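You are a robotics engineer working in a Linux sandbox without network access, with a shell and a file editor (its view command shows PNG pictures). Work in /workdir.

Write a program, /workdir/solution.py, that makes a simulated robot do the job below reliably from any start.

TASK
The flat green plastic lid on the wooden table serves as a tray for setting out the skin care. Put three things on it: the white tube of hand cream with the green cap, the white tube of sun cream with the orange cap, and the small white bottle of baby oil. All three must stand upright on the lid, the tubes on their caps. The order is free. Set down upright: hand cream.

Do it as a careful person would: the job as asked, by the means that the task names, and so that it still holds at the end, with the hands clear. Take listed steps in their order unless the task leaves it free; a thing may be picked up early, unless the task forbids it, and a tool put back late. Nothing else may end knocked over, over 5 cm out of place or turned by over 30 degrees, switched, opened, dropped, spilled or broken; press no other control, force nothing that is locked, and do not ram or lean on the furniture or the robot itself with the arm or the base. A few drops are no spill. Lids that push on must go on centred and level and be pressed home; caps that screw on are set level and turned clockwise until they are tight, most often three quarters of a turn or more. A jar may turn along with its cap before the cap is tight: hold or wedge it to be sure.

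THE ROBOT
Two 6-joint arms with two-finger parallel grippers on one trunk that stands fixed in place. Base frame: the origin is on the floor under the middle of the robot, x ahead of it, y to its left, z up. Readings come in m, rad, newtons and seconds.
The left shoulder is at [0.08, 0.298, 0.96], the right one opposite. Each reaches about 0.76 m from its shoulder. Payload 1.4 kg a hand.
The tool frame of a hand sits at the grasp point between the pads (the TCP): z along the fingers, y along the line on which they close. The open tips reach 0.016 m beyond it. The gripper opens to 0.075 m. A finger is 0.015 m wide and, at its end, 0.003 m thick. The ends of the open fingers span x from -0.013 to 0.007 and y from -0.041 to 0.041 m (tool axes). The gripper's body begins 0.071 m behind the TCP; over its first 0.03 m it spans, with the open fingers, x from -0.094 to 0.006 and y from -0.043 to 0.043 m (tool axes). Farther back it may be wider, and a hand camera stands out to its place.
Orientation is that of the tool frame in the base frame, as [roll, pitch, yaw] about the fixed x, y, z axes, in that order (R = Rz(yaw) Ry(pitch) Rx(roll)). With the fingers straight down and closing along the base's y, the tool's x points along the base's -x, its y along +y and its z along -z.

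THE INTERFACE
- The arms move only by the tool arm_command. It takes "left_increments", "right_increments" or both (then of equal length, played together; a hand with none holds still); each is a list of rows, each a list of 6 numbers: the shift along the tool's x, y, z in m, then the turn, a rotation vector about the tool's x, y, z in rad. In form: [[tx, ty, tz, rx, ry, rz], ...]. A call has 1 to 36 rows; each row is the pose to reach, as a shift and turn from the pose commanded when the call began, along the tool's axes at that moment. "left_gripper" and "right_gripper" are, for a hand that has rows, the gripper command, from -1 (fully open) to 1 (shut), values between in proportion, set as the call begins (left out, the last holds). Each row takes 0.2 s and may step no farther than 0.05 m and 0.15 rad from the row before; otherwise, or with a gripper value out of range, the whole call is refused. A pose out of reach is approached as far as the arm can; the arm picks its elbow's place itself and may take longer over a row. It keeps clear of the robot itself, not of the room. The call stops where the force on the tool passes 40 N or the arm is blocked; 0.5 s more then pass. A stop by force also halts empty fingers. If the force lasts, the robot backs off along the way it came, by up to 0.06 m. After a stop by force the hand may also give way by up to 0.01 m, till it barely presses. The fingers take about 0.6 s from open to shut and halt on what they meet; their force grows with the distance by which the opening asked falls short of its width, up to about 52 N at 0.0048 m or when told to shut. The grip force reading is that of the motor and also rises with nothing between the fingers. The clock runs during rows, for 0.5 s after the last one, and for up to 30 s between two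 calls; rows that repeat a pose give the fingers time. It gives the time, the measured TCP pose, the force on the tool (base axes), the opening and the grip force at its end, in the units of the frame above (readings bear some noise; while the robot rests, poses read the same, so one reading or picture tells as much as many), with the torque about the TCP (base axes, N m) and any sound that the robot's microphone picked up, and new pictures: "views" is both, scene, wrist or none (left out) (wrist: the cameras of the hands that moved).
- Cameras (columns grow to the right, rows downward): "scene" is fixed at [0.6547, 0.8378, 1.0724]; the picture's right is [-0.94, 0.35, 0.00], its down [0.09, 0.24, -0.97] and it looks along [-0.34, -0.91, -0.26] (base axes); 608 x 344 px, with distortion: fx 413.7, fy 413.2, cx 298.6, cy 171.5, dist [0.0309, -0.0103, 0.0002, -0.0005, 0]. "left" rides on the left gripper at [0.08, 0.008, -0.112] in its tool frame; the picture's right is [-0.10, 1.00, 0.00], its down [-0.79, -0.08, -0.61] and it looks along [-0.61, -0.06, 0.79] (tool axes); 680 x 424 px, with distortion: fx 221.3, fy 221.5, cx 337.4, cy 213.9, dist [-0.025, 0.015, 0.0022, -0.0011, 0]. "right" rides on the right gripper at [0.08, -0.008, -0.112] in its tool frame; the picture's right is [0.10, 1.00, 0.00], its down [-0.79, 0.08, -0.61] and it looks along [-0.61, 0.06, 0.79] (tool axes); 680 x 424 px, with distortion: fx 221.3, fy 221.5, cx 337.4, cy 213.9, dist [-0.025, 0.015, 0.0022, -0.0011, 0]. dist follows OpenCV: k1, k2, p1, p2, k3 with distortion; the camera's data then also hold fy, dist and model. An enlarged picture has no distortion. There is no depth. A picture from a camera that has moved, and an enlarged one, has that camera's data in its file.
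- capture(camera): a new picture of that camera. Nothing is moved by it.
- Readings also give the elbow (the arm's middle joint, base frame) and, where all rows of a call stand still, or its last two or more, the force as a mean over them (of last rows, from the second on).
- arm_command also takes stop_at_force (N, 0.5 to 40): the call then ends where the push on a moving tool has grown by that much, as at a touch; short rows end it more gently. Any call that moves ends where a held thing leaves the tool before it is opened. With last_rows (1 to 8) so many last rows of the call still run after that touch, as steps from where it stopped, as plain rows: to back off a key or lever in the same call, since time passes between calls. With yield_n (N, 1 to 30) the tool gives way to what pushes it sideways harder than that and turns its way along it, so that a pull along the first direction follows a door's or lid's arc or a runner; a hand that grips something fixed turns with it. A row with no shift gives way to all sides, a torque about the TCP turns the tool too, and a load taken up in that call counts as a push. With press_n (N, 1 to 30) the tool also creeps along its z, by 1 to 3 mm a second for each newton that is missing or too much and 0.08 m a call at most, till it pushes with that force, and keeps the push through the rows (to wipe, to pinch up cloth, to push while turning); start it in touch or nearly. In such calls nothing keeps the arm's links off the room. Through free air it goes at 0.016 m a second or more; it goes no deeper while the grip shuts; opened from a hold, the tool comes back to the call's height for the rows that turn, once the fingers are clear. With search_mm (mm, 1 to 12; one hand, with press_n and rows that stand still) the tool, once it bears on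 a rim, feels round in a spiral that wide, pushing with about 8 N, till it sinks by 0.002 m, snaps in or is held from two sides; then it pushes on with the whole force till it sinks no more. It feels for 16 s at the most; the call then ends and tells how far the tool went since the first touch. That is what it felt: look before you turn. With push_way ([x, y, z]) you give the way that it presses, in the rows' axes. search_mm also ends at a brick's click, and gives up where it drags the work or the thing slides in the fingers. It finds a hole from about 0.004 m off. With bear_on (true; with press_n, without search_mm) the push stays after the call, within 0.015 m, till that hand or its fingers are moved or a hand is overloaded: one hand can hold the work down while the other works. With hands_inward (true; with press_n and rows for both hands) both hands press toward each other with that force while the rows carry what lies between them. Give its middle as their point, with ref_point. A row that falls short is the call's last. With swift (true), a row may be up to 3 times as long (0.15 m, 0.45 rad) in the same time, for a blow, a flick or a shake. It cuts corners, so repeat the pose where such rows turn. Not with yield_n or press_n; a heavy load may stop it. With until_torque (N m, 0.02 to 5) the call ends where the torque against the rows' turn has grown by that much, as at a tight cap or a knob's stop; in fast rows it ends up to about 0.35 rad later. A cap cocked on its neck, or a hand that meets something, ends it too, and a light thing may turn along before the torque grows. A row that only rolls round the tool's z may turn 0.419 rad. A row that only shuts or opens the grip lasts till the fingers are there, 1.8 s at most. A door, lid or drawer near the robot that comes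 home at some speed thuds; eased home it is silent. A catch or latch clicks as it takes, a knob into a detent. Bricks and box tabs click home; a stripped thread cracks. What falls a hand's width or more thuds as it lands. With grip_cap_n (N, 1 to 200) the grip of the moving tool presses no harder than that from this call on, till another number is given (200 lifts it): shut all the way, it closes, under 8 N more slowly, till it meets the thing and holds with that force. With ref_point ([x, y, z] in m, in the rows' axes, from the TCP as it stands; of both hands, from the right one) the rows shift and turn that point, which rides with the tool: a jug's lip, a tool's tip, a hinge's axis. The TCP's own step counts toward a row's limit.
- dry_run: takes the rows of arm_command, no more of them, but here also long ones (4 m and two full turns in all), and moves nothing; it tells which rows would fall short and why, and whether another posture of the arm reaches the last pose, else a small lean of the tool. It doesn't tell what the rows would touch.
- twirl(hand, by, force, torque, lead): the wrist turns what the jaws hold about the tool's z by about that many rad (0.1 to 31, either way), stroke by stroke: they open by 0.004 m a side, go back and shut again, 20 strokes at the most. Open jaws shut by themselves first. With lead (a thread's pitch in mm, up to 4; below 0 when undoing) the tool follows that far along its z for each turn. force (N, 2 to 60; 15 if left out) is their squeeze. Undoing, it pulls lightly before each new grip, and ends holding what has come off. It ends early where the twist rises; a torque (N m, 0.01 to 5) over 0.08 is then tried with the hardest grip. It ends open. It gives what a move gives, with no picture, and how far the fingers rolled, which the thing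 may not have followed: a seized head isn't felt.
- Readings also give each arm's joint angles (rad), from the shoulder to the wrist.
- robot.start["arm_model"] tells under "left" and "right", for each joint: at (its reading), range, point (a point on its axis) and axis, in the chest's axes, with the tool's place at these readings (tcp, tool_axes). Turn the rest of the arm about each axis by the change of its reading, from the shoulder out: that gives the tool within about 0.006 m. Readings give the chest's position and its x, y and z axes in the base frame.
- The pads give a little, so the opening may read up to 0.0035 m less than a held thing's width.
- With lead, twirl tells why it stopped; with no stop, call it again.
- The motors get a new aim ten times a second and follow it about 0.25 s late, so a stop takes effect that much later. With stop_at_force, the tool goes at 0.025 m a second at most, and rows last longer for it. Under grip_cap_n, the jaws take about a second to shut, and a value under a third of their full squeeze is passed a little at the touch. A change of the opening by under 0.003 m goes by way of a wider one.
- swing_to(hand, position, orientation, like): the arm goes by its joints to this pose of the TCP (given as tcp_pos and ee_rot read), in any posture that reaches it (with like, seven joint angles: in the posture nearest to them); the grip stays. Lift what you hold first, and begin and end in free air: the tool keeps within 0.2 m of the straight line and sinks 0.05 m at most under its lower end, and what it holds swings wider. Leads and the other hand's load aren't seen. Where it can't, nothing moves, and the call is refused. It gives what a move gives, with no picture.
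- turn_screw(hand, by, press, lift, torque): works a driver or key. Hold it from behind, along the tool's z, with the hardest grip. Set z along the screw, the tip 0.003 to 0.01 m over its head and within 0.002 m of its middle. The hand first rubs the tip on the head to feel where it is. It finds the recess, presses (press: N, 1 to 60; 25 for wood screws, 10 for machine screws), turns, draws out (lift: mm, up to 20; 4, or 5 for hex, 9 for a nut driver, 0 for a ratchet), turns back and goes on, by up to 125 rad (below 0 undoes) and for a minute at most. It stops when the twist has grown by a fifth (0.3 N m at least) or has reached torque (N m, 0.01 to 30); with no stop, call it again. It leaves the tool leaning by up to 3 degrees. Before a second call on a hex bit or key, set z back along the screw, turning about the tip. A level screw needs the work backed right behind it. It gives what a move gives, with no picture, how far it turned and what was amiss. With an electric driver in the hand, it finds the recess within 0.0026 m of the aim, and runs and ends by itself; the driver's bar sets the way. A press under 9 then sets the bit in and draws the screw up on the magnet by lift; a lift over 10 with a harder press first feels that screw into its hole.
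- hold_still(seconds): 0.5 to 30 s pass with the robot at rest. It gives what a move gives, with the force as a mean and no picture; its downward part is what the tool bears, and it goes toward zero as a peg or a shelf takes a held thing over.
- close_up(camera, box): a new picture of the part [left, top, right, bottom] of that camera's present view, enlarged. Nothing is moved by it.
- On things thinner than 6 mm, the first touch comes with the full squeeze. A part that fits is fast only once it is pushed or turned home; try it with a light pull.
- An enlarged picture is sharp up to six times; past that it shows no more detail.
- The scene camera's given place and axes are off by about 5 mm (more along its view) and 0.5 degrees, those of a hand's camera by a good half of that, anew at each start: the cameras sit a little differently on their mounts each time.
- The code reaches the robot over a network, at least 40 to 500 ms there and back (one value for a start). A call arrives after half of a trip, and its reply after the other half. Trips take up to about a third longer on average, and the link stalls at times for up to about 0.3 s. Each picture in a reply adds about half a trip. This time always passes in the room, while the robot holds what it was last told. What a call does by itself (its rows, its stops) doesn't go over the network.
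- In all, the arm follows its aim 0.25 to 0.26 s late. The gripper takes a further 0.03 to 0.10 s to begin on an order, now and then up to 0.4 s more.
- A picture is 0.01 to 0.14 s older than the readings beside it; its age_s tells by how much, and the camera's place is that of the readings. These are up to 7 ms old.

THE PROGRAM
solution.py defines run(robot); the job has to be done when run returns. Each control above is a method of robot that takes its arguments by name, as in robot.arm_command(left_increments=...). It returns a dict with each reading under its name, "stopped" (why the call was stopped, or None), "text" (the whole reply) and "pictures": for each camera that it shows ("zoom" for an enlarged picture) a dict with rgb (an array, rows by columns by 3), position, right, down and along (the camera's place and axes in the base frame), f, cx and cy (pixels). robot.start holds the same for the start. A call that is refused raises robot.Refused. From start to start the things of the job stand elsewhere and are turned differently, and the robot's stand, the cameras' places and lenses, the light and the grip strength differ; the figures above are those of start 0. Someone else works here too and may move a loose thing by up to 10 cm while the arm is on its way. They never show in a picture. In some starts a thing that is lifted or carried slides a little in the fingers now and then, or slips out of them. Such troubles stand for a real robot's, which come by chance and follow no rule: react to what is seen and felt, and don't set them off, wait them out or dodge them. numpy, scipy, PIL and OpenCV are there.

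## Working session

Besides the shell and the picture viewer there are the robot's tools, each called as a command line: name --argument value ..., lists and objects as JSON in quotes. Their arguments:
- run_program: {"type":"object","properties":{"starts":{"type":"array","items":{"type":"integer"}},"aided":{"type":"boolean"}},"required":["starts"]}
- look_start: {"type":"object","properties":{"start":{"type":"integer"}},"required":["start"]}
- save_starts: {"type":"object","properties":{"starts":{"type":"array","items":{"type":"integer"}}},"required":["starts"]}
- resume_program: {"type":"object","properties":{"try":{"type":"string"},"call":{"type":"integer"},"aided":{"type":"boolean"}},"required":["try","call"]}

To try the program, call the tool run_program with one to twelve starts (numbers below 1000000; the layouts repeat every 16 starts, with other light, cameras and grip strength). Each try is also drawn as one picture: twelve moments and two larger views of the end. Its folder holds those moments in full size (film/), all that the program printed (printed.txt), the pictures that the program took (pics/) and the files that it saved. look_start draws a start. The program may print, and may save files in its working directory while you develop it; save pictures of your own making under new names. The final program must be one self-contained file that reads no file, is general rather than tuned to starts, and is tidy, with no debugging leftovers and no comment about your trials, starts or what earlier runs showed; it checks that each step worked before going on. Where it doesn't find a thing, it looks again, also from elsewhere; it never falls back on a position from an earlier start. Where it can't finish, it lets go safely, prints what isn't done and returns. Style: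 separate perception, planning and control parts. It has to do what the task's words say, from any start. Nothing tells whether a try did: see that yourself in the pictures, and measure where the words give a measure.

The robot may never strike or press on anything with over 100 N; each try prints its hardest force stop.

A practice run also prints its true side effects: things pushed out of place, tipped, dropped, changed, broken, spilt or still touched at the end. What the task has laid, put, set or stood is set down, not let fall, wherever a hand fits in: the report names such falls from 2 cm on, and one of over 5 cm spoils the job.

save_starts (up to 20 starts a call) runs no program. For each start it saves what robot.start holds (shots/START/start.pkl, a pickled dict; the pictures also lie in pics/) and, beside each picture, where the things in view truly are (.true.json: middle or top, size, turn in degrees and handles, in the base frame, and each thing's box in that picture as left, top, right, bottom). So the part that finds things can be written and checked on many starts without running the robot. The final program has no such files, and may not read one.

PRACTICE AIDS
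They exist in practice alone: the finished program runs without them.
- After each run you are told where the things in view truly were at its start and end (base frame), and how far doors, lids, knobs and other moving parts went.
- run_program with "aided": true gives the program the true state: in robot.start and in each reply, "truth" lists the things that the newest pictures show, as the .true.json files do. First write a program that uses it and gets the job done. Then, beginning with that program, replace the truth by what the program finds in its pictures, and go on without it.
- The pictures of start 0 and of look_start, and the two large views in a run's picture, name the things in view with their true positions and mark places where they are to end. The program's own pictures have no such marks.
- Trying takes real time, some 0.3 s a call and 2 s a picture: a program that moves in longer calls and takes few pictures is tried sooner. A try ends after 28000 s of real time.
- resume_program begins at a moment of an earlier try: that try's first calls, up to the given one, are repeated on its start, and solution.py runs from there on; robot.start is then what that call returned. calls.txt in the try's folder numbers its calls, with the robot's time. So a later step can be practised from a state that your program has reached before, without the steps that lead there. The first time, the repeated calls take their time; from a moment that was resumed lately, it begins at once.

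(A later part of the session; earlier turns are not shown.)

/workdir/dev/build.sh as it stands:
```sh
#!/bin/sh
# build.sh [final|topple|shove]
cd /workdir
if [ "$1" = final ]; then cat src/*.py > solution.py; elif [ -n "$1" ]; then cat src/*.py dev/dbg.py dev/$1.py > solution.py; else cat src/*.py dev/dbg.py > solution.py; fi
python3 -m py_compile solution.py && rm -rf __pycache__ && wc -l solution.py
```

```bash
cd /workdir; cat src/3_planning.py
```

```text
# ======================================================================================
# Planning
# ======================================================================================

JOINTS = [0, 1, 3, 4, 5, 6]             # those of the seven readings that move
TILTS = np.arange(30, 56, 5) * DEG      # of the fingers from straight down; more tilt reaches farther
LEAST_ROOM, AMPLE_ROOM = 0.008, 0.035
CARRY_Z = TABLE_Z + TRAY_THICK + 0.025  # of a carried thing's foot
FREE_Z = TABLE_Z + TALLEST + 0.03       # above this the hand is clear of all things
SLOT_PITCH = 0.105                      # between the things in their row on the tray
WAYS_OUT = ((0.05, 0.05), (0.02, 0.065), (0.065, 0.015), (0.0, 0.07))   # back and up from a thing, the best first

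# Grasps of a lying thing: heights along its axis, the fingers' slants to that, and their rolls, flips and skews.
ANY_WAY = ((0.045, WAIST), range(55, 146, 10), (-15, 0, 15), (0, 180), (-20, 0, 20))
FOR_RIGHTING = ([WAIST], (53, 59, 65), (-15, 0, 15), [0], [0])
BEST_FOR_RIGHTING = ([WAIST], [65], [0], [0], [0])


def angle_about(axis, a, b):
    return np.arctan2(dot(axis, np.cross(a, b)), dot(a, b) - dot(a, axis) * dot(b, axis))


class Arm:
    """The kinematics of one arm. `error` leads from the tool's pose as read to its true one."""

    def __init__(self, start, side):
        model, chest = start["arm_model"][side], start["chest position"]
        self.side, self.error = side, Pose()
        self.zero, self.limits = np.array(model["at"])[JOINTS], np.array(model["range"])[JOINTS]
        self.points, self.axes = np.array(model["point"])[JOINTS] + chest, unit(np.array(model["axis"])[JOINTS])
        self.tool = Pose(np.add(model["tcp"], chest), Rotation.from_matrix(model["tool_axes"]).as_matrix().T)
        self.wrist = self.points[5] + self.axes[5] * dot(self.axes[5], self.points[4] - self.points[5])
        self.upper, self.fore = np.diff(self.points[1:4], axis=0)
        self.lengths = np.linalg.norm([self.upper, self.fore], axis=1)

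    def about(self, joint, angle):
        R = turn(along(self.axes[joint], angle))
        return Pose(self.points[joint] - R @ self.points[joint], R)

    def tool_at(self, joints):
        pose = self.tool
        for joint in reversed(range(6)):
            pose = self.about(joint, joints[joint] - self.zero[joint]) @ pose
        return pose

    def solve(self, reading):
        """The joint angles for poses as read, and how much farther the arm could stretch there."""
        swing_axis, pitch_axis, _, _, bend_axis, roll_axis = self.axes
        motion = reading @ self.tool.inv()
        swing = angle_about(swing_axis, self.wrist - self.points[0], motion @ self.wrist - self.points[0])
        motion = self.about(0, -swing) @ motion
        pitch = angle_about(pitch_axis, bend_axis, np.cross(pitch_axis, motion.R @ roll_axis))
        rest = self.about(3, -pitch).R @ motion.R
        bend = angle_about(bend_axis, roll_axis, rest @ roll_axis)
        roll = angle_about(roll_axis, bend_axis, self.about(4, -bend).R @ rest @ bend_axis)
        span = motion @ self.wrist + self.about(3, pitch).R @ (self.points[3] - self.wrist) - self.points[1]
        fold = (dot(span, span) - dot(self.lengths, self.lengths)) / (2 * self.lengths.prod())
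        elbow = np.arccos(np.clip(fold, -1, 1)) - angle_about(pitch_axis, self.upper, self.fore)
        shoulder = angle_about(pitch_axis, self.upper + self.about(2, elbow).R @ self.fore, span)
        joints = self.zero + np.stack([swing, shoulder, elbow, wrap(pitch - shoulder - elbow), bend, roll], -1)
        return joints, self.lengths.sum() - np.linalg.norm(span, axis=-1)

    def strain(self, poses, margin=1.0):
        """A cost that grows toward the edge of the arm's reach, and is infinite within a margin of it."""
        reading = poses @ self.error.inv()
        joints, stretch = self.solve(reading)
        play = np.minimum(joints - self.limits[:, 0], self.limits[:, 1] - joints).min(-1)
        x, y, z = np.moveaxis(reading @ CAMERA_BODY, -1, 0)
        meets_body = (x < 0.205) & (z < 0.89) | (np.hypot(x - 0.07, np.abs(y) - 0.3) < 0.115) & (z < 1.05)
        return np.where(meets_body | (stretch < 0.008 * margin) | (play < 0.04 * margin), np.inf,
                        ramp(stretch, 0.04, 0.008) ** 2 + ramp(play, 0.2, 0.04) ** 2)

    def bearing(self, place):
        return heading(place - self.points[0])


def stacked(poses):
    return Pose([pose.p for pose in poses], [pose.R for pose in poses])


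def swept(path):
    """The stack of poses at short steps along a path."""
    legs = [stacked(path[:1])]
    for a, b in zip(path, path[1:]):
        step = b.minus(a)
        count = int((np.linalg.norm(step[:3]) + 0.15 * np.linalg.norm(step[3:])) / 0.02) + 1
        legs.append(a.nudged(along(step, np.arange(1, count + 1) / count)))
    return Pose(np.concatenate([leg.p for leg in legs]), np.concatenate([leg.R for leg in legs]))


def room(placed, poses, balls):
    """The least distance between the placed things and balls that ride on the poses."""
    points = poses @ balls[0]
    x, y, z = np.moveaxis(points, -1, 0)
    lamp = np.max([x - 0.4, 0.51 - np.abs(y), z - 0.87], axis=0)    # may be clamped to a near corner of the table
    return (np.min([lamp] + [thing.distance(pose.inv() @ points) for thing, pose in placed], axis=0) - balls[1]).min()


def crowding(distance):
    return 3 * ramp(distance, AMPLE_ROOM, LEAST_ROOM) ** 2 if distance > LEAST_ROOM else np.inf


def raised(hand):
    """The same pose, lifted if need be to where the hand is above all things."""
    centres, radii = hand_balls(FULL_GAP)
    return hand.shifted(UP * max(0.0, FREE_Z - ((hand @ centres)[:, 2] - radii).min()))


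def cheapest(costs, further, bound=np.inf):
    """The best option below the bound, as (cost, outcome). further(index, bound) gives an added cost and the outcome."""
    best = (np.inf, None)
    for index in np.argsort(costs):
        if costs[index] + 0.05 >= bound:
            break
        added, outcome = further(index, bound - costs[index])
        if costs[index] + added < bound:
            bound = costs[index] + added
            best = (bound, outcome)
    return best


@dataclass
class Grasp:
    thing: Thing
    arm: Arm
    hold: Pose          # the hand in the thing's frame
    gap: float          # of the open fingers
    goal: Callable      # gives, for a grasp, poses to take the thing to: (costs, poses)
    way_out: tuple = None

    def path(self, pose):
        """For the thing at that pose: the hand at the thing, just clear of it, and above it."""
        return exit_path(pose @ self.hold, self.way_out)


def gripped(pose, hand, thing):
    """The hand in the thing's frame, once the fingers have centred the thing and turned it square."""
    twist = wrap(azimuth_of(hand) - pose.yaw, np.pi / 2) * (thing.is_tube or pose.lies)
    pivot, across = pose @ (UP * (pose.inv() @ hand.p)[2]), hand.R[:, 1]
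    return (Pose(pivot + dot(hand.p - pivot, across) * across, turn(UP * twist)) @ pose.shifted(-pivot)).inv() @ hand


def exit_path(hand, way_out):
    """A strongly tilted hand steepens as it rises, so that its camera keeps the thing's foot in view."""
    back, up = way_out[0] * level_way(azimuth_of(hand) + np.pi), way_out[1] * UP
    steeper = hand.R @ turn([0, np.clip(tilt_of(hand) - 35 * DEG, 0, 15 * DEG), 0])
    return [hand, hand.shifted(back + up), raised(Pose(hand.p + 1.3 * back + up, steeper))]


def plan_exit(scene, grasp, pose, bound=np.inf, coming=False):
    """The best way for the open hand to leave the thing at that pose, or to come to it: (cost, way out)."""
    def further(index, _):
        poses, balls = swept(exit_path(pose @ grasp.hold, WAYS_OUT[index])), hand_balls(grasp.gap)
        cost = crowding(room(scene.others(grasp.thing), poses, balls))
        if cost < np.inf:
            brushing = crowding(3 * room([(grasp.thing, pose)], poses, balls)) / 3
            cost += (brushing if coming else min(brushing, 3.0)) + grasp.arm.strain(poses).max() / 4
        return cost, WAYS_OUT[index]

    return cheapest(0.2 * np.arange(len(WAYS_OUT)), further, bound)


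# ---- where to

def slot_of(scene, thing):
    """Where along the tray the thing belongs: those yet to come share the free slots in their present order."""
    lengthwise = {other: (scene.tray.inv() @ pose.place)[1] for other, pose in scene.poses.items()}
    slots = [-SLOT_PITCH, 0.0, SLOT_PITCH]
    for other, _ in scene.others(thing):
        if scene.stands_on_tray(other):
            del slots[np.abs(np.array(slots) - lengthwise.pop(other)).argmin()]
    return slots[sorted(lengthwise, key=lengthwise.get).index(thing)]


def tray_goal(scene, thing):
    """The goal of standing on the tray, with costs for untidiness and for the arm's strain."""
    x, y, aside = grid((0.069, 0.023), (SLOT_PITCH, SLOT_PITCH / 5), (40 * DEG, 20 * DEG)).T
    costs = 12 * np.abs(y - slot_of(scene, thing)) + 4 * np.abs(x) + ramp(np.abs(x), 0.05, 0.1) + 0.5 * aside ** 2

    def goal(grasp):
        places = scene.tray @ np.c_[x, y, np.full(len(x), TRAY_THICK)]
        spots = standing(places, grasp.arm.bearing(places) + aside - azimuth_of(grasp.hold), places[:, 2])
        return costs + grasp.arm.strain(spots @ grasp.hold), spots

    return goal


def footing_goal(scene, pose):
    """The goal of standing close to that pose, wholly on the tray or wholly beside it."""
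    shifts = grid((0.07, 0.01), (0.07, 0.01), (0, 1))
    places = pose.p + shifts
    spots = standing(places, np.full(len(places), pose.yaw), scene.floor(places))
    firm = (np.abs(scene.inset(places)) > 0.045) & scene.over_table(places)
    costs = np.where(firm, 80 * np.linalg.norm(shifts, axis=1), np.inf)
    return lambda grasp: (costs + grasp.arm.strain(spots @ grasp.hold), spots)


def righting_goal(scene, thing, arms):
    """The goal of lying where, and turned so that, one of the arms can stand the thing up."""
    x, y, yaw = combinations(np.arange(-0.23, 0, 0.015), np.arange(-0.28, 0.29, 0.04), np.arange(0, 360, 10) * DEG).T
    places = scene.tray @ np.c_[x, y, np.zeros(len(x))]
    level = scene.resting(thing, scene.tray.p, 0.0, scene.poses[thing].posture)
    spots = standing(places, yaw, scene.floor(places)) @ level.shifted(-scene.tray.p - TRAY_THICK * UP)
    insets = scene.inset(spots @ thing.skin)
    flat = ((insets.min(1) > 0.02) | (insets.max(1) < -0.015)) & scene.over_table(spots @ along(UP, [0, WAIST, 0.1])).all(1)
    spots = spots[flat & (way_to(spots, scene.poses[thing]) > 0.03)]
    costs = np.full(len(spots.p), np.inf)
    for arm in arms:
        for own, hands, gap in lying_grasps(scene, arm, thing, level, BEST_FOR_RIGHTING):
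            grasp = Grasp(thing, arm, level.inv() @ hands[0], gap, None, WAYS_OUT[1])
            for k in np.flatnonzero(own + 2 * arm.strain(spots @ grasp.hold) < costs):
                poses = swept(grasp.path(spots[k])[::-1] + righting_path(grasp, spots[k]))
                costs[k] = min(costs[k], own[0] + 2 * arm.strain(poses).max()
                               + crowding(room(scene.others(thing), poses, hand_balls(gap))))
    return lambda grasp: (costs + grasp.arm.strain(spots @ grasp.hold), spots)


def way_to(spots, pose):
    """A measure of how far the thing has to be moved and turned."""
    shift = np.linalg.norm((spots.place - pose.place)[..., :2], axis=-1)
    return shift + 0.05 * np.abs(wrap(spots.yaw - pose.yaw)) + 0.1 * (spots.lies != pose.lies)


def plan_spot(scene, grasp, options, bound=np.inf):
    """The best of these poses for the thing: (cost, pose)."""
    costs, spots = options

    def further(index, bound):
        cost = crowding(room(scene.others(grasp.thing), spots[index], (grasp.thing.skin, 0.012)))
        return cost + (plan_exit(scene, grasp, spots[index], bound - cost)[0] if cost < bound else 0), spots[index]

    return cheapest(costs, further, bound)


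# ---- which way

def loaded_balls(grasp):
    centres, radii = hand_balls(grasp.gap - 0.025)
    skin = grasp.hold.inv() @ grasp.thing.skin
    return np.concatenate([centres, skin]), np.r_[radii, np.zeros(len(skin))]


def aloft(thing, pose):
    """The pose in which the thing is carried over its place: as it lies, or else upright."""
    if pose.lies:
        return pose.shifted(UP * (CARRY_Z - (pose @ thing.skin)[:, 2].min()))
    return standing(pose.place, pose.yaw, CARRY_Z)


def righting_path(grasp, pose):
    """The hand's path that lifts a lying thing and turns it upright, the fingers coming to point about outward."""
    radial = grasp.arm.bearing(pose.place)
    azimuth = radial + 0.25 * wrap(azimuth_of(pose @ grasp.hold) - radial)
    upright = standing(pose.place, azimuth - azimuth_of(grasp.hold), CARRY_Z) @ grasp.hold
    return [aloft(grasp.thing, pose) @ grasp.hold, Pose(upright.p, pose.R @ grasp.hold.R), upright]


def plan_carry(scene, grasp, pose, spot, bound=np.inf, margin=1.0):
    """The hand's path that takes the thing from its pose to above the spot, round or else over the others."""
    start = [aloft(grasp.thing, pose) @ grasp.hold] if pose.lies == spot.lies else righting_path(grasp, pose)
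    first, last = start[-1], aloft(grasp.thing, spot) @ grasp.hold
    lift, step = UP * (FREE_Z - CARRY_Z), last.minus(first)
    paths = [start + [last], start + [first.shifted(lift), last.shifted(lift), last]]
    costs = [0.0, 4.0]
    for share, way, aside in combinations([0, 0.5, 1], np.arange(8) * np.pi / 4, [0.06, 0.12]):
        corner = first.nudged(share * step).shifted(aside * level_way(way))
        detour = np.linalg.norm([first.p, last.p] - corner.p, axis=1).sum() - np.linalg.norm(step[:3])
        paths.append(start + [corner, last])
        costs.append(0.1 + 3 * detour + 4.0 * (not scene.over_table(corner.p)))
    others, balls = scene.others(grasp.thing), loaded_balls(grasp)
    allowance = max(0.0, LEAST_ROOM + 0.002 - room(others, start[0], balls))    # for a start that is cramped already

    def further(index, _):
        poses = swept(paths[index])
        cost = grasp.arm.strain(poses, margin).max() / 4
        return cost + (crowding(room(others, poses, balls) + allowance) / 2 if cost < np.inf else 0), paths[index]

    return cheapest(costs, further, bound)


# ---- by which grasp. These come in families that suit the same spots: (costs, hand poses, gap of the open fingers).

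def upright_grasps(_, arm, thing, pose):
    """A standing tube is best taken by its flat faces, onto which the fingers turn it; else by its edges."""
    radial = arm.bearing(pose.p)
    if thing.is_tube:
        styles = [(0.0, pose.yaw, np.arange(-35, 36, 7), 0.093, 0.068),
                  (1.2, pose.yaw + np.pi / 2, np.arange(-8, 9, 8), 0.08, FULL_GAP)]
    else:
        styles = [(0.0, radial, np.arange(-72, 73, 12), 0.08, FULL_GAP)]
    for base, square, skews, height, gap in styles:
        aside = wrap(square + skews * DEG - radial, np.pi)
        for tilt in TILTS:
            hands = Pose(pose.p + height * UP - 0.004 * level_way(radial + aside), tool_axes(radial + aside, tilt))
            costs = base + 0.3 * aside ** 2 + 0.5 * thing.is_tube * (skews / 25) ** 2
            yield costs + 0.8 * abs(tilt - 35 * DEG) + ramp(tilt, 40 * DEG, 55 * DEG), hands, gap


def lying_grasps(scene, _, thing, pose, styles=ANY_WAY):
    """A lying thing is taken from above, with the fingertips just off what it lies on."""
    height, slant, roll, flip, skew = (combinations(*styles) * [1, DEG, DEG, DEG, DEG]).T
    hands = pose @ Pose(along(UP, height), tool_axes(heading(-pose.R[2]) + roll, slant) @ turn(along(UP, flip)))
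    hands = Pose(hands.p, turn(along(UP, skew)) @ hands.R)
    centres, radii = hand_balls(FULL_GAP)
    points = hands @ centres
    lift = np.maximum((scene.floor(points, 0.003) + 0.003 + radii - points[..., 2]).max(1), 0)
    costs = 60 * lift + 6 * roll ** 2 + 5 * skew ** 2 + 10 * (WAIST - height) + 2 * ramp(tilt_of(hands), 20 * DEG, 55 * DEG)
    for k in np.flatnonzero(lift < 0.0125):
        yield costs[[k]], hands[[k]].shifted(lift[k] * UP), FULL_GAP


def likeness(hands, hand):
    """1 for the poses that are nearly the given one, falling to 0 for those that differ."""
    apart = np.linalg.norm(hands.p - hand.p, axis=-1) + 0.1 * np.linalg.norm(hands.R - hand.R, axis=(-1, -2))
    return ramp(apart, 0.05, 0.02)


def plan_grasp(scene, goals, families, arms, failures):
    """The grasp of those families that most easily takes one of the things to its goal, or None.

    `arms` gives each arm's present pose; `failures` are arms with poses in which they have tried in vain.
    """
    costs, options = [], []
    for thing, goal in goals.items():
        pose = scene.poses[thing]
        for arm, now in arms.items():
            for own, hands, gap in families(scene, arm, thing, pose):
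                own = own + arm.strain(hands) + np.minimum(3 * np.linalg.norm((hands.p - now.p)[:, :2], axis=1), 0.6)
                own = own + sum(1.5 * likeness(hands, failed) for other, failed in failures if other is arm)
                if own.min() < np.inf:
                    model = Grasp(thing, arm, gripped(pose, hands[own.argmin()], thing), gap, goal)
                    spots = goal(model)
                    for k in np.flatnonzero(own < np.inf):
                        costs.append(own[k] + spots[0].min(initial=np.inf))
                        options.append((Grasp(thing, arm, pose.inv() @ hands[k], gap, goal), model, spots))
    best_spots = {}

    def further(index, bound):
        grasp, model, spots = options[index]
        pose = scene.poses[grasp.thing]
        cost, grasp.way_out = plan_exit(scene, grasp, pose, bound, coming=True)
        if cost < bound:
            if id(model) not in best_spots:
                best_spots[id(model)] = plan_spot(scene, model, spots, spots[0].min() + bound)
            spot_cost, spot = best_spots[id(model)]
            cost += spot_cost - spots[0].min()
        if cost < bound:
            cost += plan_carry(scene, model, pose @ grasp.hold @ model.hold.inv(), spot, bound - cost)[0]
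        return cost, grasp

    return cheapest(costs, further)[1]


def plan_move(scene, things, arms, failures):
    """The grasp for the next move, or None. What has fallen over is stood up first, or laid so that it can be."""
    fallen = [thing for thing in things if scene.poses[thing].lies]
    upright = [thing for thing in things if thing not in fallen]
    for some, goal, families in ((fallen, tray_goal, partial(lying_grasps, styles=FOR_RIGHTING)),
                                 (fallen, partial(righting_goal, arms=arms), lying_grasps),
                                 (upright, tray_goal, upright_grasps)):
        grasp = plan_grasp(scene, {thing: goal(scene, thing) for thing in some}, families, arms, failures)
        if grasp:
            return grasp
    return None


def plan_travel(arm, start, end):
    """The free hand's path between two poses above the things: straight, or by a pose in which the wrist is untwisted."""
    middle = (start.p + end.p) / 2
    for path in ([end], [raised(Pose(middle, tool_axes(arm.bearing(middle), 30 * DEG))), end], [parking(arm), end]):
        if (arm.strain(swept([start] + path))[2:] < np.inf).all():
            return path
    return [end]


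def lookout(arm, target, shift):
    """A pose high above the table from which the hand's camera sees the target beside the fingers."""
    place = np.array([0.29, arm.points[0, 1] * 0.65, 1.09]) + shift
    return Pose(place, tool_axes(np.clip(heading(target - place + [0.2, 0, 0]), -35 * DEG, 35 * DEG), 25 * DEG))


def parking(arm):
    return Pose([0.3, arm.points[0, 1] * 1.35, 1.04], tool_axes(0.0, 20 * DEG))
```

```bash
cd /workdir; cat src/4_control.py
```

```text
# ======================================================================================
# Control
# ======================================================================================

JOINT_LAG = np.array([3, 11, 10, 7, 6, 5]) / 1000   # by which friction holds each joint short of its aim
GRIP_N = 25
BRISK, STEADY, GENTLE = 0.18, 0.1, 0.045            # speeds of the hand
HOP = 0.035                                         # a held thing is carried so far between checks of the grip
MOST_TRIES = 10                                     # for each thing
LOOKOUT_SHIFTS = ([0, 0, 0], [0.08, 0, -0.04], [-0.02, 0.14, -0.02], [0.04, -0.14, -0.02])


class Setback(Exception):
    """A step hasn't worked out. The job goes on from a fresh look."""


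class Hand:
    """Moves one hand to true poses, making up for soft joints, and keeps track of where it is."""

    def __init__(self, robot, side):
        self.robot, self.side, self.arm = robot, side, Arm(robot.start, side)
        self.note(robot.start)
        self.aim = self.reading                             # as last commanded
        self.bias, self.ways = np.zeros(6), np.zeros(6)     # of the aim from the reading; last ways of the joints
        self.was_stopped = False                            # and the aim is no longer known for sure
        self.doubt = 1.0                                    # about the arm's error, from 0 to 1
        self.grip = None                                    # the opening in which a thing is held
        self.has_slipped = False                            # whether that has changed since the fingers shut
        view = View(robot.start["pictures"][side])
        self.given_mount = self.reading.inv() @ view.pose
        self.finger_offsets = [finger_offset(view, self.reading, self.gap)]

    def note(self, reply):
        axes = Rotation.from_euler("xyz", reply[f"{self.side}_ee_rot"]).as_matrix()
        self.reading, self.gap = Pose(reply[f"{self.side}_tcp_pos"], axes), reply[f"{self.side}_finger_gap"]

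    @property
    def pose(self):
        return self.reading @ self.arm.error

    @property
    def is_empty(self):
        return self.gap < 0.003

    @property
    def mount(self):
        return Pose([0, -np.median(self.finger_offsets), 0]) @ self.given_mount

    def view(self):
        """A new picture from the hand's camera, placed where that is believed to be."""
        view = View(self.robot.capture(camera=self.side)["pictures"][self.side])
        self.reading = view.pose @ self.given_mount.inv()
        if self.gap > 0.058 and self.pose.p[2] > FREE_Z:
            self.finger_offsets.append(finger_offset(view, self.reading, self.gap))
        view.pose = self.pose @ self.mount
        return view

    def correct(self, view, anchored):
        """Takes over the camera's fitted pose."""
        self.arm.error = self.reading.inv() @ view.pose @ self.mount.inv()
        self.doubt = 0.25 if anchored else max(0.25, 0.7 * self.doubt)

    def rows_to(self, aims):
        steps = (self.aim.inv() @ aim for aim in aims)
        return [step.p.tolist() + turn_of(step.R).tolist() for step in steps]

    def can_follow(self, path):
        rows = self.rows_to([pose @ self.arm.error.inv() for pose in path])
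        return "fall short" not in self.robot.dry_run(**{f"{self.side}_increments": rows})["text"]

    def send(self, aims, gap=None, **options):
        if gap is not None:
            options[f"{self.side}_gripper"] = float(1 - 2 * gap / FULL_GAP)
        try:
            reply = self.robot.arm_command(**{f"{self.side}_increments": self.rows_to(aims)}, **options)
        except self.robot.Refused as refusal:
            raise Setback(f"the {self.side} hand's move was refused: {refusal}") from refusal
        before = self.reading
        self.note(reply)
        step = self.reading.minus(before)
        self.doubt = min(max(self.doubt, 0.75), self.doubt + 1.5 * np.linalg.norm(step * [1, 1, 1, 0.2, 0.2, 0.2]))
        self.aim = aims[-1]
        slid = self.grip is not None and abs(self.gap - self.grip) > 0.004
        if slid:
            self.grip, self.has_slipped = self.gap, True
        if reply["stopped"] or "out of reach" in reply["text"]:
            self.aim, self.bias, self.ways, self.was_stopped = self.reading, np.zeros(6), np.zeros(6), True
            raise Setback(f"the {self.side} hand fell short: {reply['stopped'] or 'out of reach'}")
        if slid:
            raise Setback(f"what the {self.side} hand holds has slid in its fingers")

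    def go(self, target, speed, gap=None, free=True):
        """Moves straight to a true pose, starting and ending softly. A free move teaches the bias."""
        wanted = target @ self.arm.error.inv()
        joints, earlier = self.arm.solve(stacked([wanted, wanted.nudged(0.3 * self.reading.minus(wanted))]))[0]
        self.ways = np.where(np.abs(joints - earlier) > 0.001, np.sign(joints - earlier), self.ways)
        lead = self.arm.tool_at(joints + JOINT_LAG * self.ways).minus(self.arm.tool_at(joints))
        step = wanted.nudged(lead + self.bias).minus(self.aim)
        length = max(np.linalg.norm(step[:3]), np.linalg.norm(step[3:]) * max(0.15, speed / 0.48))
        shares = np.linspace(0, 1, int(length / speed / 0.2) + 3)[1:]
        shares = shares * shares * (3 - 2 * shares)
        calls = np.arange(len(shares)) // 36 if self.grip is None else np.ceil(shares * np.ceil(length / HOP))
        origin = self.aim
        for call in np.unique(calls):
            self.send([origin.nudged(step * share) for share in shares[calls == call]], gap)
        if free and self.was_stopped:
            self.aim, self.was_stopped = self.aim.nudged(self.reading.minus(wanted)), False
        elif free:
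            limit = spread(0.015, 0.02, 3 * DEG, 3 * DEG)
            self.bias = np.clip(self.bias + 0.5 * wanted.minus(self.reading), -limit, limit)

    def settle(self, target, speed, tolerance=0.003):
        """The same, and then again till the readings agree."""
        for _ in range(3):
            self.go(target, speed)
            if np.linalg.norm(self.pose.minus(target) * [1, 1, 1, 0.1, 0.1, 0.1]) < tolerance:
                break

    def travel(self, target, gap=None):
        """Goes up clear of the things, if it isn't yet, and on to a pose up there."""
        if raised(self.pose).p[2] > self.pose.p[2] + 0.012:
            self.go(raised(self.pose), STEADY)
        for corner in plan_travel(self.arm, self.pose, target):
            self.go(corner, BRISK, gap)

    def shut(self):
        self.send([self.aim] * 6, 0.0, grip_cap_n=GRIP_N)
        self.grip, self.has_slipped = self.gap, False

    def open(self, gap):
        self.grip = None
        self.send([self.aim] * 4, gap)


class Job:
    def __init__(self, robot):
        self.robot, self.scene = robot, Scene()
        self.hands = [Hand(robot, side) for side in ("left", "right")]
        self.scene_camera = None
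        self.tries = dict.fromkeys(THINGS, 0)
        self.failures = []      # arms with the poses in which a grasp has failed

    # ---- looking

    def look(self, hand, grasp=None):
        """Updates the scene and the hand's pose from its camera, and the grasp of a held thing. Gives what is seen."""
        tray_is_sure = TRAY in self.look_from_side(things=[])
        view = hand.view()
        view.add_hand(hand.pose, hand.gap)
        if grasp:
            held = find_held(view, grasp.thing, hand.pose, grasp.hold)
            if hand.has_slipped:
                held = best_of([held, find_landed(view, self.scene, grasp.thing, hand.pose, grasp.hold)])
            if held.quality < STILL_THERE or hand.is_empty:
                raise Setback(f"the {grasp.thing.name} isn't seen in the hand")
            grasp.hold = held.pose.inv() @ hand.pose
            view.cover = view.with_body(view.cover, held.pose @ grasp.thing.coarse_rings, 0.0)
        at_rest = [thing for thing in THINGS if not (grasp and thing is grasp.thing)]
        seen = observe(view, self.scene, hand.doubt * spread(0.012, 0.012, 2.7 * DEG, 2.7 * DEG), at_rest, tray_is_sure)
        hand.correct(view, TRAY in seen)
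        return seen

    def look_at(self, hand, thing):
        """The same for a thing right before the hand, which has to show."""
        if thing not in self.look(hand):
            self.scene.miss(thing)
            raise Setback(f"the {thing.name} isn't seen where it should be")

    def look_from_side(self, things, picture=None):
        """The same by the fixed camera, for the tray and the given things."""
        view = View(picture or self.robot.capture(camera="scene")["pictures"]["scene"])
        doubt = 1.0 if self.scene_camera is None else 0.25
        view.pose = self.scene_camera or view.pose
        for hand in self.hands:
            view.add_hand(hand.pose, hand.gap)
        seen = observe(view, self.scene, doubt * spread(0.006, 0.005, 0.5 * DEG, 0.5 * DEG), things)
        if TRAY in seen:
            self.scene_camera = self.scene_camera or view.pose
        return seen

    def survey(self):
        """Looks over the table with both hands, and from further places till all three things have been seen."""
        missing = set(THINGS)
        for shift in LOOKOUT_SHIFTS:
            for hand in self.hands:
                self.make_way_for(hand)
                middle = np.array([0.55, 0.05, TABLE_Z]) if self.scene.tray is None else self.scene.tray.p - [0.1, 0, 0]
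                hand.travel(lookout(hand.arm, middle + [0, 2 * shift[1], 0], shift), FULL_GAP)
                missing -= set(self.look(hand))
            if missing:
                missing -= set(self.look_from_side(THINGS))
            for thing in missing:
                self.scene.miss(thing)
            missing = set(THINGS) - set(self.scene.poses)
            if not missing:
                break

    def check_in_place(self, grasp, planned, tolerance):
        """The thing's pose, if it is still about as planned and the way to it is free."""
        pose = self.scene.poses.get(grasp.thing)
        if pose is not None and pose.posture == planned.posture:
            twist = wrap(pose.yaw - planned.yaw) if pose.lies else wrap(pose.yaw - planned.yaw, np.pi) * grasp.thing.is_tube
            pose = self.scene.resting(grasp.thing, pose.place, planned.yaw + twist, pose.posture)
            if np.linalg.norm(pose.place - planned.place) < tolerance and abs(twist) < 15 * DEG:
                poses = swept(grasp.path(pose))
                if room(self.scene.others(grasp.thing), poses, hand_balls(grasp.gap)) > LEAST_ROOM / 2:
                    return pose
        raise Setback(f"the {grasp.thing.name} or its neighbours aren't as they were")

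    # ---- steps

    def hand_of(self, arm):
        return next(hand for hand in self.hands if hand.arm is arm)

    def park(self, hand):
        if np.linalg.norm(hand.pose.p - parking(hand.arm).p) > 0.04:
            hand.travel(parking(hand.arm))

    def make_way_for(self, hand):
        self.park(next(other for other in self.hands if other is not hand))

    def reach_for(self, hand, grasp):
        """Brings the open fingers round the thing, looking again at every stage. Gives the thing's pose."""
        pose = self.scene.poses[grasp.thing]
        self.make_way_for(hand)
        at, clear, above = grasp.path(pose)
        if not hand.can_follow(plan_travel(hand.arm, hand.pose, above) + [clear, at]):
            raise Setback(f"the {hand.side} hand can't reach the {grasp.thing.name} this way")
        hand.travel(above, grasp.gap)
        self.look_at(hand, grasp.thing)
        pose = self.check_in_place(grasp, pose, 0.025)
        try:
            hand.go(grasp.path(pose)[1], STEADY)
            self.look_at(hand, grasp.thing)
            for _ in range(3):
                pose = self.check_in_place(grasp, pose, 0.015)
                hand.settle(grasp.path(pose)[0], GENTLE)
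                self.look_at(hand, grasp.thing)
                pose = self.check_in_place(grasp, pose, 0.015)
                if (np.abs((pose @ grasp.hold).inv() @ hand.pose.p) < [0.005, 0.0025, 0.005]).all():
                    break
        except Setback:
            self.withdraw(hand, grasp.path(pose))
            raise
        return pose

    def withdraw(self, hand, path):
        for pose in path[1:]:
            if pose.p[2] > hand.pose.p[2] + 0.005:
                hand.go(pose, STEADY)

    def take(self, hand, grasp, pose):
        grasp.hold = gripped(pose, hand.pose, grasp.thing)
        self.scene.forget(grasp.thing)
        hand.shut()
        if hand.gap < 0.008:
            raise Setback(f"the fingers missed the {grasp.thing.name}")
        self.lift(hand, grasp)

    def lift(self, hand, grasp):
        pose = hand.pose @ grasp.hold.inv()
        target = aloft(grasp.thing, pose)
        if pose.place[2] < target.place[2] - 0.008:
            hand.settle(target @ grasp.hold, GENTLE, 0.006)

    def carry(self, hand, grasp, goal=None):
        """Takes the held thing to above the best free spot of the goal, or else to the nearest firm one. Gives that."""
        for _ in range(4):
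            self.look(hand, grasp)
            pose = hand.pose @ grasp.hold.inv()
            costs, spots = (goal or footing_goal(self.scene, pose))(grasp)
            costs = np.where(spots.lies > pose.lies, np.inf, costs + 0.5 * ramp(way_to(spots, pose), 0.01, 0.04))
            _, spot = plan_spot(self.scene, grasp, (costs, spots))
            if spot is None:
                break
            if way_to(spot, pose) < 0.025:
                return spot
            _, path = plan_carry(self.scene, grasp, pose, spot, margin=0.2)
            if path is None:
                break
            self.lift(hand, grasp)
            for corner in path[1:]:
                hand.go(corner, GENTLE)
        raise Setback(f"no way to a free spot for the {grasp.thing.name}")

    def set_down(self, hand, grasp, spot):
        """Lowers the held thing, squarely, until the spot bears it."""
        for _ in range(3):
            hand.settle(spot.shifted(0.008 * UP) @ grasp.hold, GENTLE)
            self.look(hand, grasp)
            pose = hand.pose @ grasp.hold.inv()
            spot = self.scene.resting(grasp.thing, spot.place, pose.yaw, spot.posture)
            if (spot.inv() @ pose).lean < 3 * DEG and pose.place[2] < spot.place[2] + 0.014:
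                break
        self.touch_down(hand, grasp)

    def put_aside(self, hand, grasp):
        """Stands close by what is still in the fingers after a setback, or at the worst lowers it right where it is."""
        for _ in range(3):
            if not hand.is_empty and not (hand.pose @ grasp.hold.inv()).lies:
                with suppress(Setback):
                    spot = self.carry(hand, grasp)
                    pose = hand.pose @ grasp.hold.inv()
                    if pose.p[2] > spot.p[2] + 0.008 or pose.lean > 11 * DEG:
                        self.set_down(hand, grasp, spot)
                    return
        if not hand.is_empty:
            self.touch_down(hand, grasp)

    def touch_down(self, hand, grasp):
        """Goes down in short steps till the hand stays behind, as it does once the thing is borne."""
        pose = hand.pose @ grasp.hold.inv()
        rest = self.scene.at_rest(grasp.thing, pose)
        for height in np.r_[np.arange(pose.place[2] - rest.place[2] - 0.008, 0.008, -0.008), -np.arange(0.006, 0.03, 0.005)]:
            target = rest.shifted(height * UP) @ grasp.hold
            hand.go(target, GENTLE / 2, free=False)
            if hand.pose.p[2] > target.p[2] + (0.009 if height > 0 else 0.004):
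                break

    def let_go(self, hand, grasp):
        """Opens the fingers (empty ones but little), backs away, and looks whether the thing has stayed."""
        grasp.gap = 0.015 if hand.is_empty else grasp.gap
        pose = self.scene.at_rest(grasp.thing, hand.pose @ grasp.hold.inv())
        grasp.hold = pose.inv() @ hand.pose
        grasp.way_out = plan_exit(self.scene, grasp, pose)[1] or grasp.way_out
        self.scene.poses[grasp.thing] = pose
        hand.open(grasp.gap)
        path = grasp.path(pose)
        hand.go(path[1], GENTLE)
        try:
            self.look_at(hand, grasp.thing)
        finally:
            self.withdraw(hand, path)

    def move(self, grasp):
        hand = self.hand_of(grasp.arm)
        self.tries[grasp.thing] += 1
        self.failures.append((grasp.arm, self.scene.poses[grasp.thing] @ grasp.hold))
        pose = self.reach_for(hand, grasp)
        try:
            self.take(hand, grasp, pose)
            self.set_down(hand, grasp, self.carry(hand, grasp, grasp.goal))
        except Setback:
            self.put_aside(hand, grasp)
            raise
        finally:
            self.let_go(hand, grasp)
        self.failures.pop()
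        if self.scene.stands_on_tray(grasp.thing):
            self.scene.upset.discard(grasp.thing)

    # ---- the whole

    def left_to_do(self):
        return [thing for thing in THINGS if not self.scene.stands_on_tray(thing)]

    def next_grasp(self):
        things = [thing for thing in self.left_to_do() if thing in self.scene.poses and self.tries[thing] < MOST_TRIES]
        return plan_move(self.scene, things, {hand.arm: hand.pose for hand in self.hands}, self.failures)

    def run(self):
        """Moves one thing after another. It ends when a survey shows nothing more that can be done."""
        self.look_from_side(THINGS, self.robot.start["pictures"]["scene"])
        surveyed = False
        for attempt in range(2 * MOST_TRIES * len(THINGS) + 4):
            try:
                all_known = attempt > 0 and len(self.scene.poses) == len(THINGS)
                grasp = self.next_grasp() if surveyed or all_known else None
                if grasp:
                    surveyed = False
                    self.move(grasp)
                elif surveyed:
                    break
                else:
                    self.survey()
                    surveyed = True
            except Setback as setback:
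                print(f"Trying again: {setback}.")
        for hand in self.hands:
            with suppress(Setback):
                self.park(hand)


def run(robot):
    job = Job(robot)
    job.run()
    for thing in job.left_to_do():
        print(f"Not done: the {thing.name} doesn't stand on the tray.")
```

```bash
cd /workdir; grep -E "SETBACK|TRUTH" runs/021_*/log.txt | cut -c1-220 | head -80; cat dev/topple.py; cat dev/dbg.py
```

```text
runs/021_start59/log.txt: 62   85.0 SETBACK what the left hand holds has slid in its fingers
runs/021_start59/log.txt: 69   93.0    TRUTH moved sun cream tube [0.478, -0.021, 0.823] -> [0.474, -0.02, 0.822] 178.0 0
runs/021_start64/log.txt: 22   41.2 SETBACK what the left hand holds has slid in its fingers
runs/021_start64/log.txt:124  194.4 SETBACK what the left hand holds has slid in its fingers
runs/021_start64/log.txt:127  198.4    TRUTH moved sun cream tube [0.344, 0.091, 0.825] -> [0.346, 0.094, 0.822] 41.0 0
runs/021_start70/log.txt: 72   93.2    TRUTH moved sun cream tube [0.61, 0.234, 0.837] -> [0.605, 0.234, 0.835] 168.0 0
runs/021_start70/log.txt:124  154.2    TRUTH moved hand cream tube [0.586, 0.129, 0.838] -> [0.591, 0.138, 0.837] 165.0 8
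runs/021_start70/log.txt:125  157.0    TRUTH moved hand cream tube [0.591, 0.138, 0.837] -> [0.596, 0.13, 0.835] 165.0 0
runs/021_start72/log.txt: 98  144.8 SETBACK what the right hand holds has slid in its fingers


# ---------------------------------------------------------------- DEV ONLY: first let one thing fall over near the tray's edge
def _topple(job):
    rng=np.random.default_rng(int(job.robot.start['pictures']['scene']['rgb'].sum())); S=job.scene
    job.look_from_side(THINGS,job.robot.start['pictures']['scene']); job.survey()
    for _ in range(rng.choice([0,0,1,2])):
        with suppress(Setback): job.move(job.next_grasp())
    th=rng.choice(job.left_to_do()); arms={h.arm:h.pose for h in job.hands}
    g=plan_grasp(S,{th:tray_goal(S,th)},upright_grasps,arms,[]) or job.next_grasp(); hand=job.hand_of(g.arm); th=g.thing; slot=slot_of(S,th)
    want=-0.1215+rng.choice([-0.07,-0.035,0.0,0.02,0.05])
    def goal(g):
        y,a=grid((0.12,0.02),(40*DEG,20*DEG)).T; P=S.tray@np.c_[np.full(len(y),want),y,0*y]
        spots=standing(P,g.arm.bearing(P)+a-azimuth_of(g.hold),S.floor(P,0.02)); return 12*np.abs(y-slot)+a**2+g.arm.strain(spots@g.hold),spots
    pose=job.reach_for(hand,g)
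    try:
        job.take(hand,g,pose); spot=job.carry(hand,g,goal)
        for k in range(300):
            a=rng.uniform(-np.pi,np.pi); d=level_way(a); p=Pose(spot.p+0.013*UP,turn(level_way(a+np.pi/2)*(30 if k<200 else 24)*DEG)@spot.R); H=p@g.hold
            fall=np.linspace(spot.p,spot.p+0.17*d,6)+0.02*UP; B=hand_balls(FULL_GAP)
            if np.isfinite(hand.arm.strain(swept([hand.pose,H,H.shifted(0.1*UP)]))).all() and room(S.others(th),swept([H,H.shifted(0.1*UP)]),B)>0.01 and ((H@B[0])[:,2]-B[1]).min()>TABLE_Z+0.022 and room(S.others(th),Pose(),(fall,0.03))>0.005 and (S.tray.inv()@fall[-1])[0]>-0.27: break
        _log('TIP',th.name,'heading',a/DEG,'from',want,k)
        hand.go(H,GENTLE); hand.open(FULL_GAP); hand.go(H.shifted(0.1*UP),GENTLE); S.miss(th)
    except Setback:
        job.put_aside(hand,g); job.let_go(hand,g)
    _log('TOPPLED',_G['tap'].truth[_N[th.name]])
_job_run=Job.run
def _run2(job):
    with suppress(Setback): _topple(job)
    job.failures.clear(); job.look_from_side=lambda things,picture=None:Job.look_from_side(job,things)
    _job_run(job)
Job.run=_run2


# ---------------------------------------------------------------- DEV ONLY
import pickle, time, traceback
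from copy import deepcopy
_N={'hand cream':'hand cream tube','sun cream':'sun cream tube','baby oil':'baby oil bottle'}
class _Tap:
    def __init__(s,r):
        s.r=r; s.start=r.start; s.Refused=r.Refused; s.n=0; s.t=0; s.truth={}; s.pic=None; s.log=[]; s.note(r.start)
    def note(s,rep):
        s.t=rep.get('t',s.t)
        for t in rep.get('truth') or []:
            o=s.truth.get(t['name'])
            if o and t['name']!='lid' and (np.linalg.norm(np.subtract(o['centre'],t['centre']))>0.004) and t['name']!=_N.get(_G.get('inhand')): _log('   TRUTH moved',t['name'],o['centre'],'->',t['centre'],t['yaw'],t['tilt'])
            s.truth[t['name']]=t
        for k,p in (rep.get('pictures') or {}).items(): s.pic=(s.n,k,{a:b for a,b in p.items() if a!='rgb'})
        s.log.append({k:v for k,v in rep.items() if k!='pictures'})
    def __getattr__(s,k):
        def f(**kw):
            s.n+=1
            rep=getattr(s.r,k)(**kw); s.note(rep)
            if rep.get('stopped') or (k=='arm_command' and 'out of reach' in rep['text']) or (k=='dry_run' and 'fall short' in rep['text']): _log('   !!',k,rep.get('stopped'),[l for l in rep['text'].split('\n') if 'reach' in l or 'short' in l])
            if 'sound' in rep.get('text','') or 'heard' in rep.get('text',''): _log('   SOUND',[l for l in rep['text'].split('\n') if 'sound' in l or 'heard' in l])
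            return rep
        return f
_G={'looks':[]}
_f=open('log.txt','w')
def _log(*a):
    tap=_G.get('tap'); _f.write((f'{tap.n:3d} {tap.t:6.1f} ' if tap else '')+' '.join(map(str,a))+'\n'); _f.flush()
_K6=np.r_[[1000]*3,[57.3]*3]
def _v(a,n=0): return '['+' '.join(f'{x:.{n}f}' for x in a)+']'
def _wrap(owner,name,after=None,before=None):
    old=owner[name] if isinstance(owner,dict) else getattr(owner,name)
    def new(*a,**k):
        if before: before(*a,**k)
        out=old(*a,**k)
        if after: after(out,*a,**k)
        return out
    if isinstance(owner,dict): owner[name]=new
    else: setattr(owner,name,new)
def _draw(view,items):
    im=np.clip(view.rgb[:,:,::-1],0,255).astype(np.uint8).copy()
    for shape,pose in items:
        P,uv,n=outline(view,shape,pose)
        if len(P)<2: continue
        off,q=find_edges(view,uv,n,1.5,shape is TRAY)
        for a,c,d in zip(uv,off,q):
            if np.abs(a).max()<3000: cv2.circle(im,(int(round(a[0])),int(round(a[1]))),1,(0,0,255) if abs(c)<1.5 and d>0.3 else (255,0,0),-1)
    return im
def _pp(p): return None if p is None else (p.p,p.R)
def _obs_before(view,scene,cs,things,sure=False):
    tap=_G['tap']
    if tap.n==0: tap.pic=(0,'scene',{a:b for a,b in tap.start['pictures']['scene'].items() if a!='rgb'})
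    pass; _G['q']={}; _G['p0']=view.pose
    _G['looks'].append(dict(pic=tap.pic,cam=_pp(view.pose),spread=cs,tray=_pp(scene.tray),poses={t.name:_pp(p) for t,p in scene.poses.items()},grain={t.name:g for t,g in scene.grain.items()},upset=[t.name for t in scene.upset],held=_G.get('inhand'),things=[t.name for t in things],hold=_G.get('hold'),hands={h.side:(_pp(h.pose),h.gap) for h in _G['job'].hands},truth=deepcopy(tap.truth)))
def _obs_after(out,view,scene,cs,things,sure=False):
    tap=_G['tap']
    if not things:
        b=Body(TRAY,scene.tray,np.full(6,FIXED),view.cover_with(scene.poses.items())); fit_outlines(view,[b],(1.5,)); _G['side']=f'side{int(TRAY in out)}/{b.support:.2f}/{b.seen:.1f}'; return
    line=f'look {tap.pic[1]} {_G.pop("side","")} tray={int(TRAY in out)} d{_v(view.pose.minus(_G["p0"])*_K6)}'
    tt=tap.truth.get('green box lid'); al=Pose()
    if tt and scene.tray is not None: al=standing(tt['centre'],wrap((tt['yaw']+90)*DEG-heading(scene.tray.R[:,0]),np.pi)+heading(scene.tray.R[:,0]))@scene.tray.inv()
    for th in THINGS:
        if th in _G['q'] and (_G['q'][th][0].seen>0.3 or _G['q'][th][1].quality):
            a,b=_G['q'][th]; line+=f' | {th.name[:4]} {a.quality:.2f}/{a.seen:.1f}'+(f'/{b.quality:.2f}' if b.quality else '')
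            t=tap.truth.get(_N[th.name])
            if th not in out: line+=' ?'
            if th not in scene.poses: line+=' -'
            elif t:
                p=al@scene.poses[th]; line+=f' e{_v(((p@[0,0,th.height/2])-t["centre"])[:2]*1000)}'+(f'{wrap(heading(p.R[:,0])/DEG-t["yaw"],180):.0f}' if th.is_tube else '')+(f' LIES{p.lean/DEG:.0f}/{t["tilt"]}' if p.lies or t['tilt']>5 else '')
    items=[(t.shape,p) for t,p in scene.poses.items()]+([(TRAY,scene.tray)] if scene.tray is not None else [])
    if _G.get('held'):
        th,s=_G.pop('held'); p=view.pose@_G['p0'].inv()@s.pose; items.append((th.shape,p)); t=tap.truth.get(_N[th.name])
        hold=s.pose.inv()@_G['hand']
        line+=f' || held q{s.quality:.2f} z{((p@[0,0,th.height/2])[2]-th.height/2-TABLE_Z)*1000:.0f} lean{p.lean/DEG:.1f} hold{_v(hold.p*1000)} t{180-hold.lean/DEG:.0f}'+(f' TRUE z{(t["centre"][2]-th.height/2-TABLE_Z)*1000:.0f} tilt{t["tilt"]}' if t else '')
    _log(line)
    im=_draw(view,items); cv2.putText(im,f'{tap.n}',(5,20),0,0.7,(0,255,255),2); cv2.imwrite(f'fit{tap.n:03d}.jpg',im,[1,88])
def _go_after(out,h,target,speed,*a,**k): _log(f'  go {h.side[0]} {_v(target.p*1000)} az{wrap(azimuth_of(target))/DEG:.0f} t{np.arctan2(-target.R[2,0],-target.R[2,2])/DEG:.0f} miss{_v(h.pose.minus(target)*_K6,1)} bias{_v(h.bias[:3]*1000)} gap{h.gap*1000:.1f}')
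_wrap(globals(),'observe',_obs_after,_obs_before)
_wrap(globals(),'find_thing',lambda out,view,scene,thing,*a,**k:_G['q'].__setitem__(thing,out))
_wrap(globals(),'find_held',lambda out,view,thing,hand,hold,*a:(_G.update(held=(thing,out),hand=hand,hold=_pp(hold)), out.quality<STILL_THERE and _log('   held quality',out.quality)))
_wrap(Hand,'go',_go_after)
def _tray_after(out,S,p):
    t=_G['tap'].truth.get('green box lid')
    if t: _log('   PLACE TRAY by',_G['tap'].pic[1],_v((p.p-t['centre'])[:2]*1000),f"{wrap(p.yaw/DEG-t['yaw']-90,180):.1f}")
_wrap(Scene,'place_tray',_tray_after)
_wrap(Job,'take',before=lambda j,h,g,p:_G.update(inhand=g.thing.name))
_wrap(Hand,'open',before=lambda h,g:_G.update(inhand=None))
_wrap(globals(),'find_landed',lambda out,*a:_log('   landed?',out.quality,out.pose and _v(out.pose.p*1000)))
_wrap(Hand,'shut',lambda out,h:_log(f'  shut -> {h.gap}'))
for _n in ('survey','reach_for','take','carry','set_down','put_aside','let_go'):
    if hasattr(Job,_n): _wrap(Job,_n,before=lambda *a,_n=_n,**k:_log('==',_n,*[g.thing.name+' '+g.arm.side+f' out{g.way_out} gap{g.gap}' for g in a if isinstance(g,Grasp) and _n=='reach_for']))
_wrap(Job,'__init__',lambda out,j,r:(_G.update(job=j),_log('finger offsets',[h.finger_offsets for h in j.hands])))
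_wrap(Setback,'__init__',before=lambda s,*a:_log('SETBACK',*a))
_run=run
def run(robot):
    _G['tap']=tap=_Tap(robot); t0=time.process_time()
    try: _run(tap)
    except Exception: _log(traceback.format_exc()); print('CRASH',traceback.format_exc().splitlines()[-1])
    finally:
        _log('END cpu',time.process_time()-t0,[np.round(np.array(h.finger_offsets)*1000,1).tolist() for h in _G['job'].hands])
        pickle.dump(dict(looks=_G['looks'],log=tap.log),open('looks.pkl','wb'))
```

```bash
cd /workdir; dev/build.sh topple; sed -n 95,135p runs/021_start70/log.txt | cut -c1-260
```

```text
1686 solution.py
125  157.0    TRUTH moved hand cream tube [0.591, 0.138, 0.837] -> [0.596, 0.13, 0.835] 165.0 0
125  157.0   go l [539 151 905] az-17 t36 miss[2.2 0.7 0.2 -0.1 -0.5 -0.1] bias[1 -2 3] gap68.4
127  157.0 look left side1/0.97/0.8 tray=1 d[2 -1 2 0 -0 0] | hand 0.97/1.0 e[4 0]-1 | sun  0.99/1.0 e[-2 2]1 | baby 0.00/0.4 ? e[-2 -0]
128  160.2   go l [524 155 951] az-17 t35 miss[2.4 0.4 2.8 -0.1 -0.6 -0.1] bias[-0 -2 2] gap68.4
128  160.2 == survey
129  162.6   go l [290 195 1090] az6 t25 miss[-0.2 -2.7 3.7 -0.2 -0.4 -0.0] bias[-0 -1 -0] gap75.1
131  162.6 look left side1/0.96/0.8 tray=1 d[2 -2 -5 -3 -0 -0] | hand 1.02/1.0 e[4 0]-1 | sun  1.05/1.0 e[-2 2]1 | baby 1.03/0.6 e[-2 -0]
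132  166.2   go l [300 405 1040] az0 t20 miss[-1.9 -0.7 -1.1 -0.0 0.1 0.1] bias[1 -1 1] gap75.1
133  168.4   go r [290 -195 1090] az35 t25 miss[-0.7 0.5 -0.1 -0.3 0.4 -0.3] bias[-0 -0 1] gap75.1
135  168.4 look right side1/0.96/0.8 tray=1 d[0 -0 1 0 0 -0] | hand 1.08/1.0 e[4 0]-1 | sun  1.03/0.8 e[-2 2]1
136  172.0   go r [300 -405 1040] az0 t20 miss[3.3 -0.3 2.1 0.1 -0.5 0.3] bias[-2 0 0] gap75.1
136  172.0 END cpu 33.745990457 [[0.5, 0.5, 0.5, -0.3, -0.5, 0.5], [3.7, 4.5, 5.5]]
```

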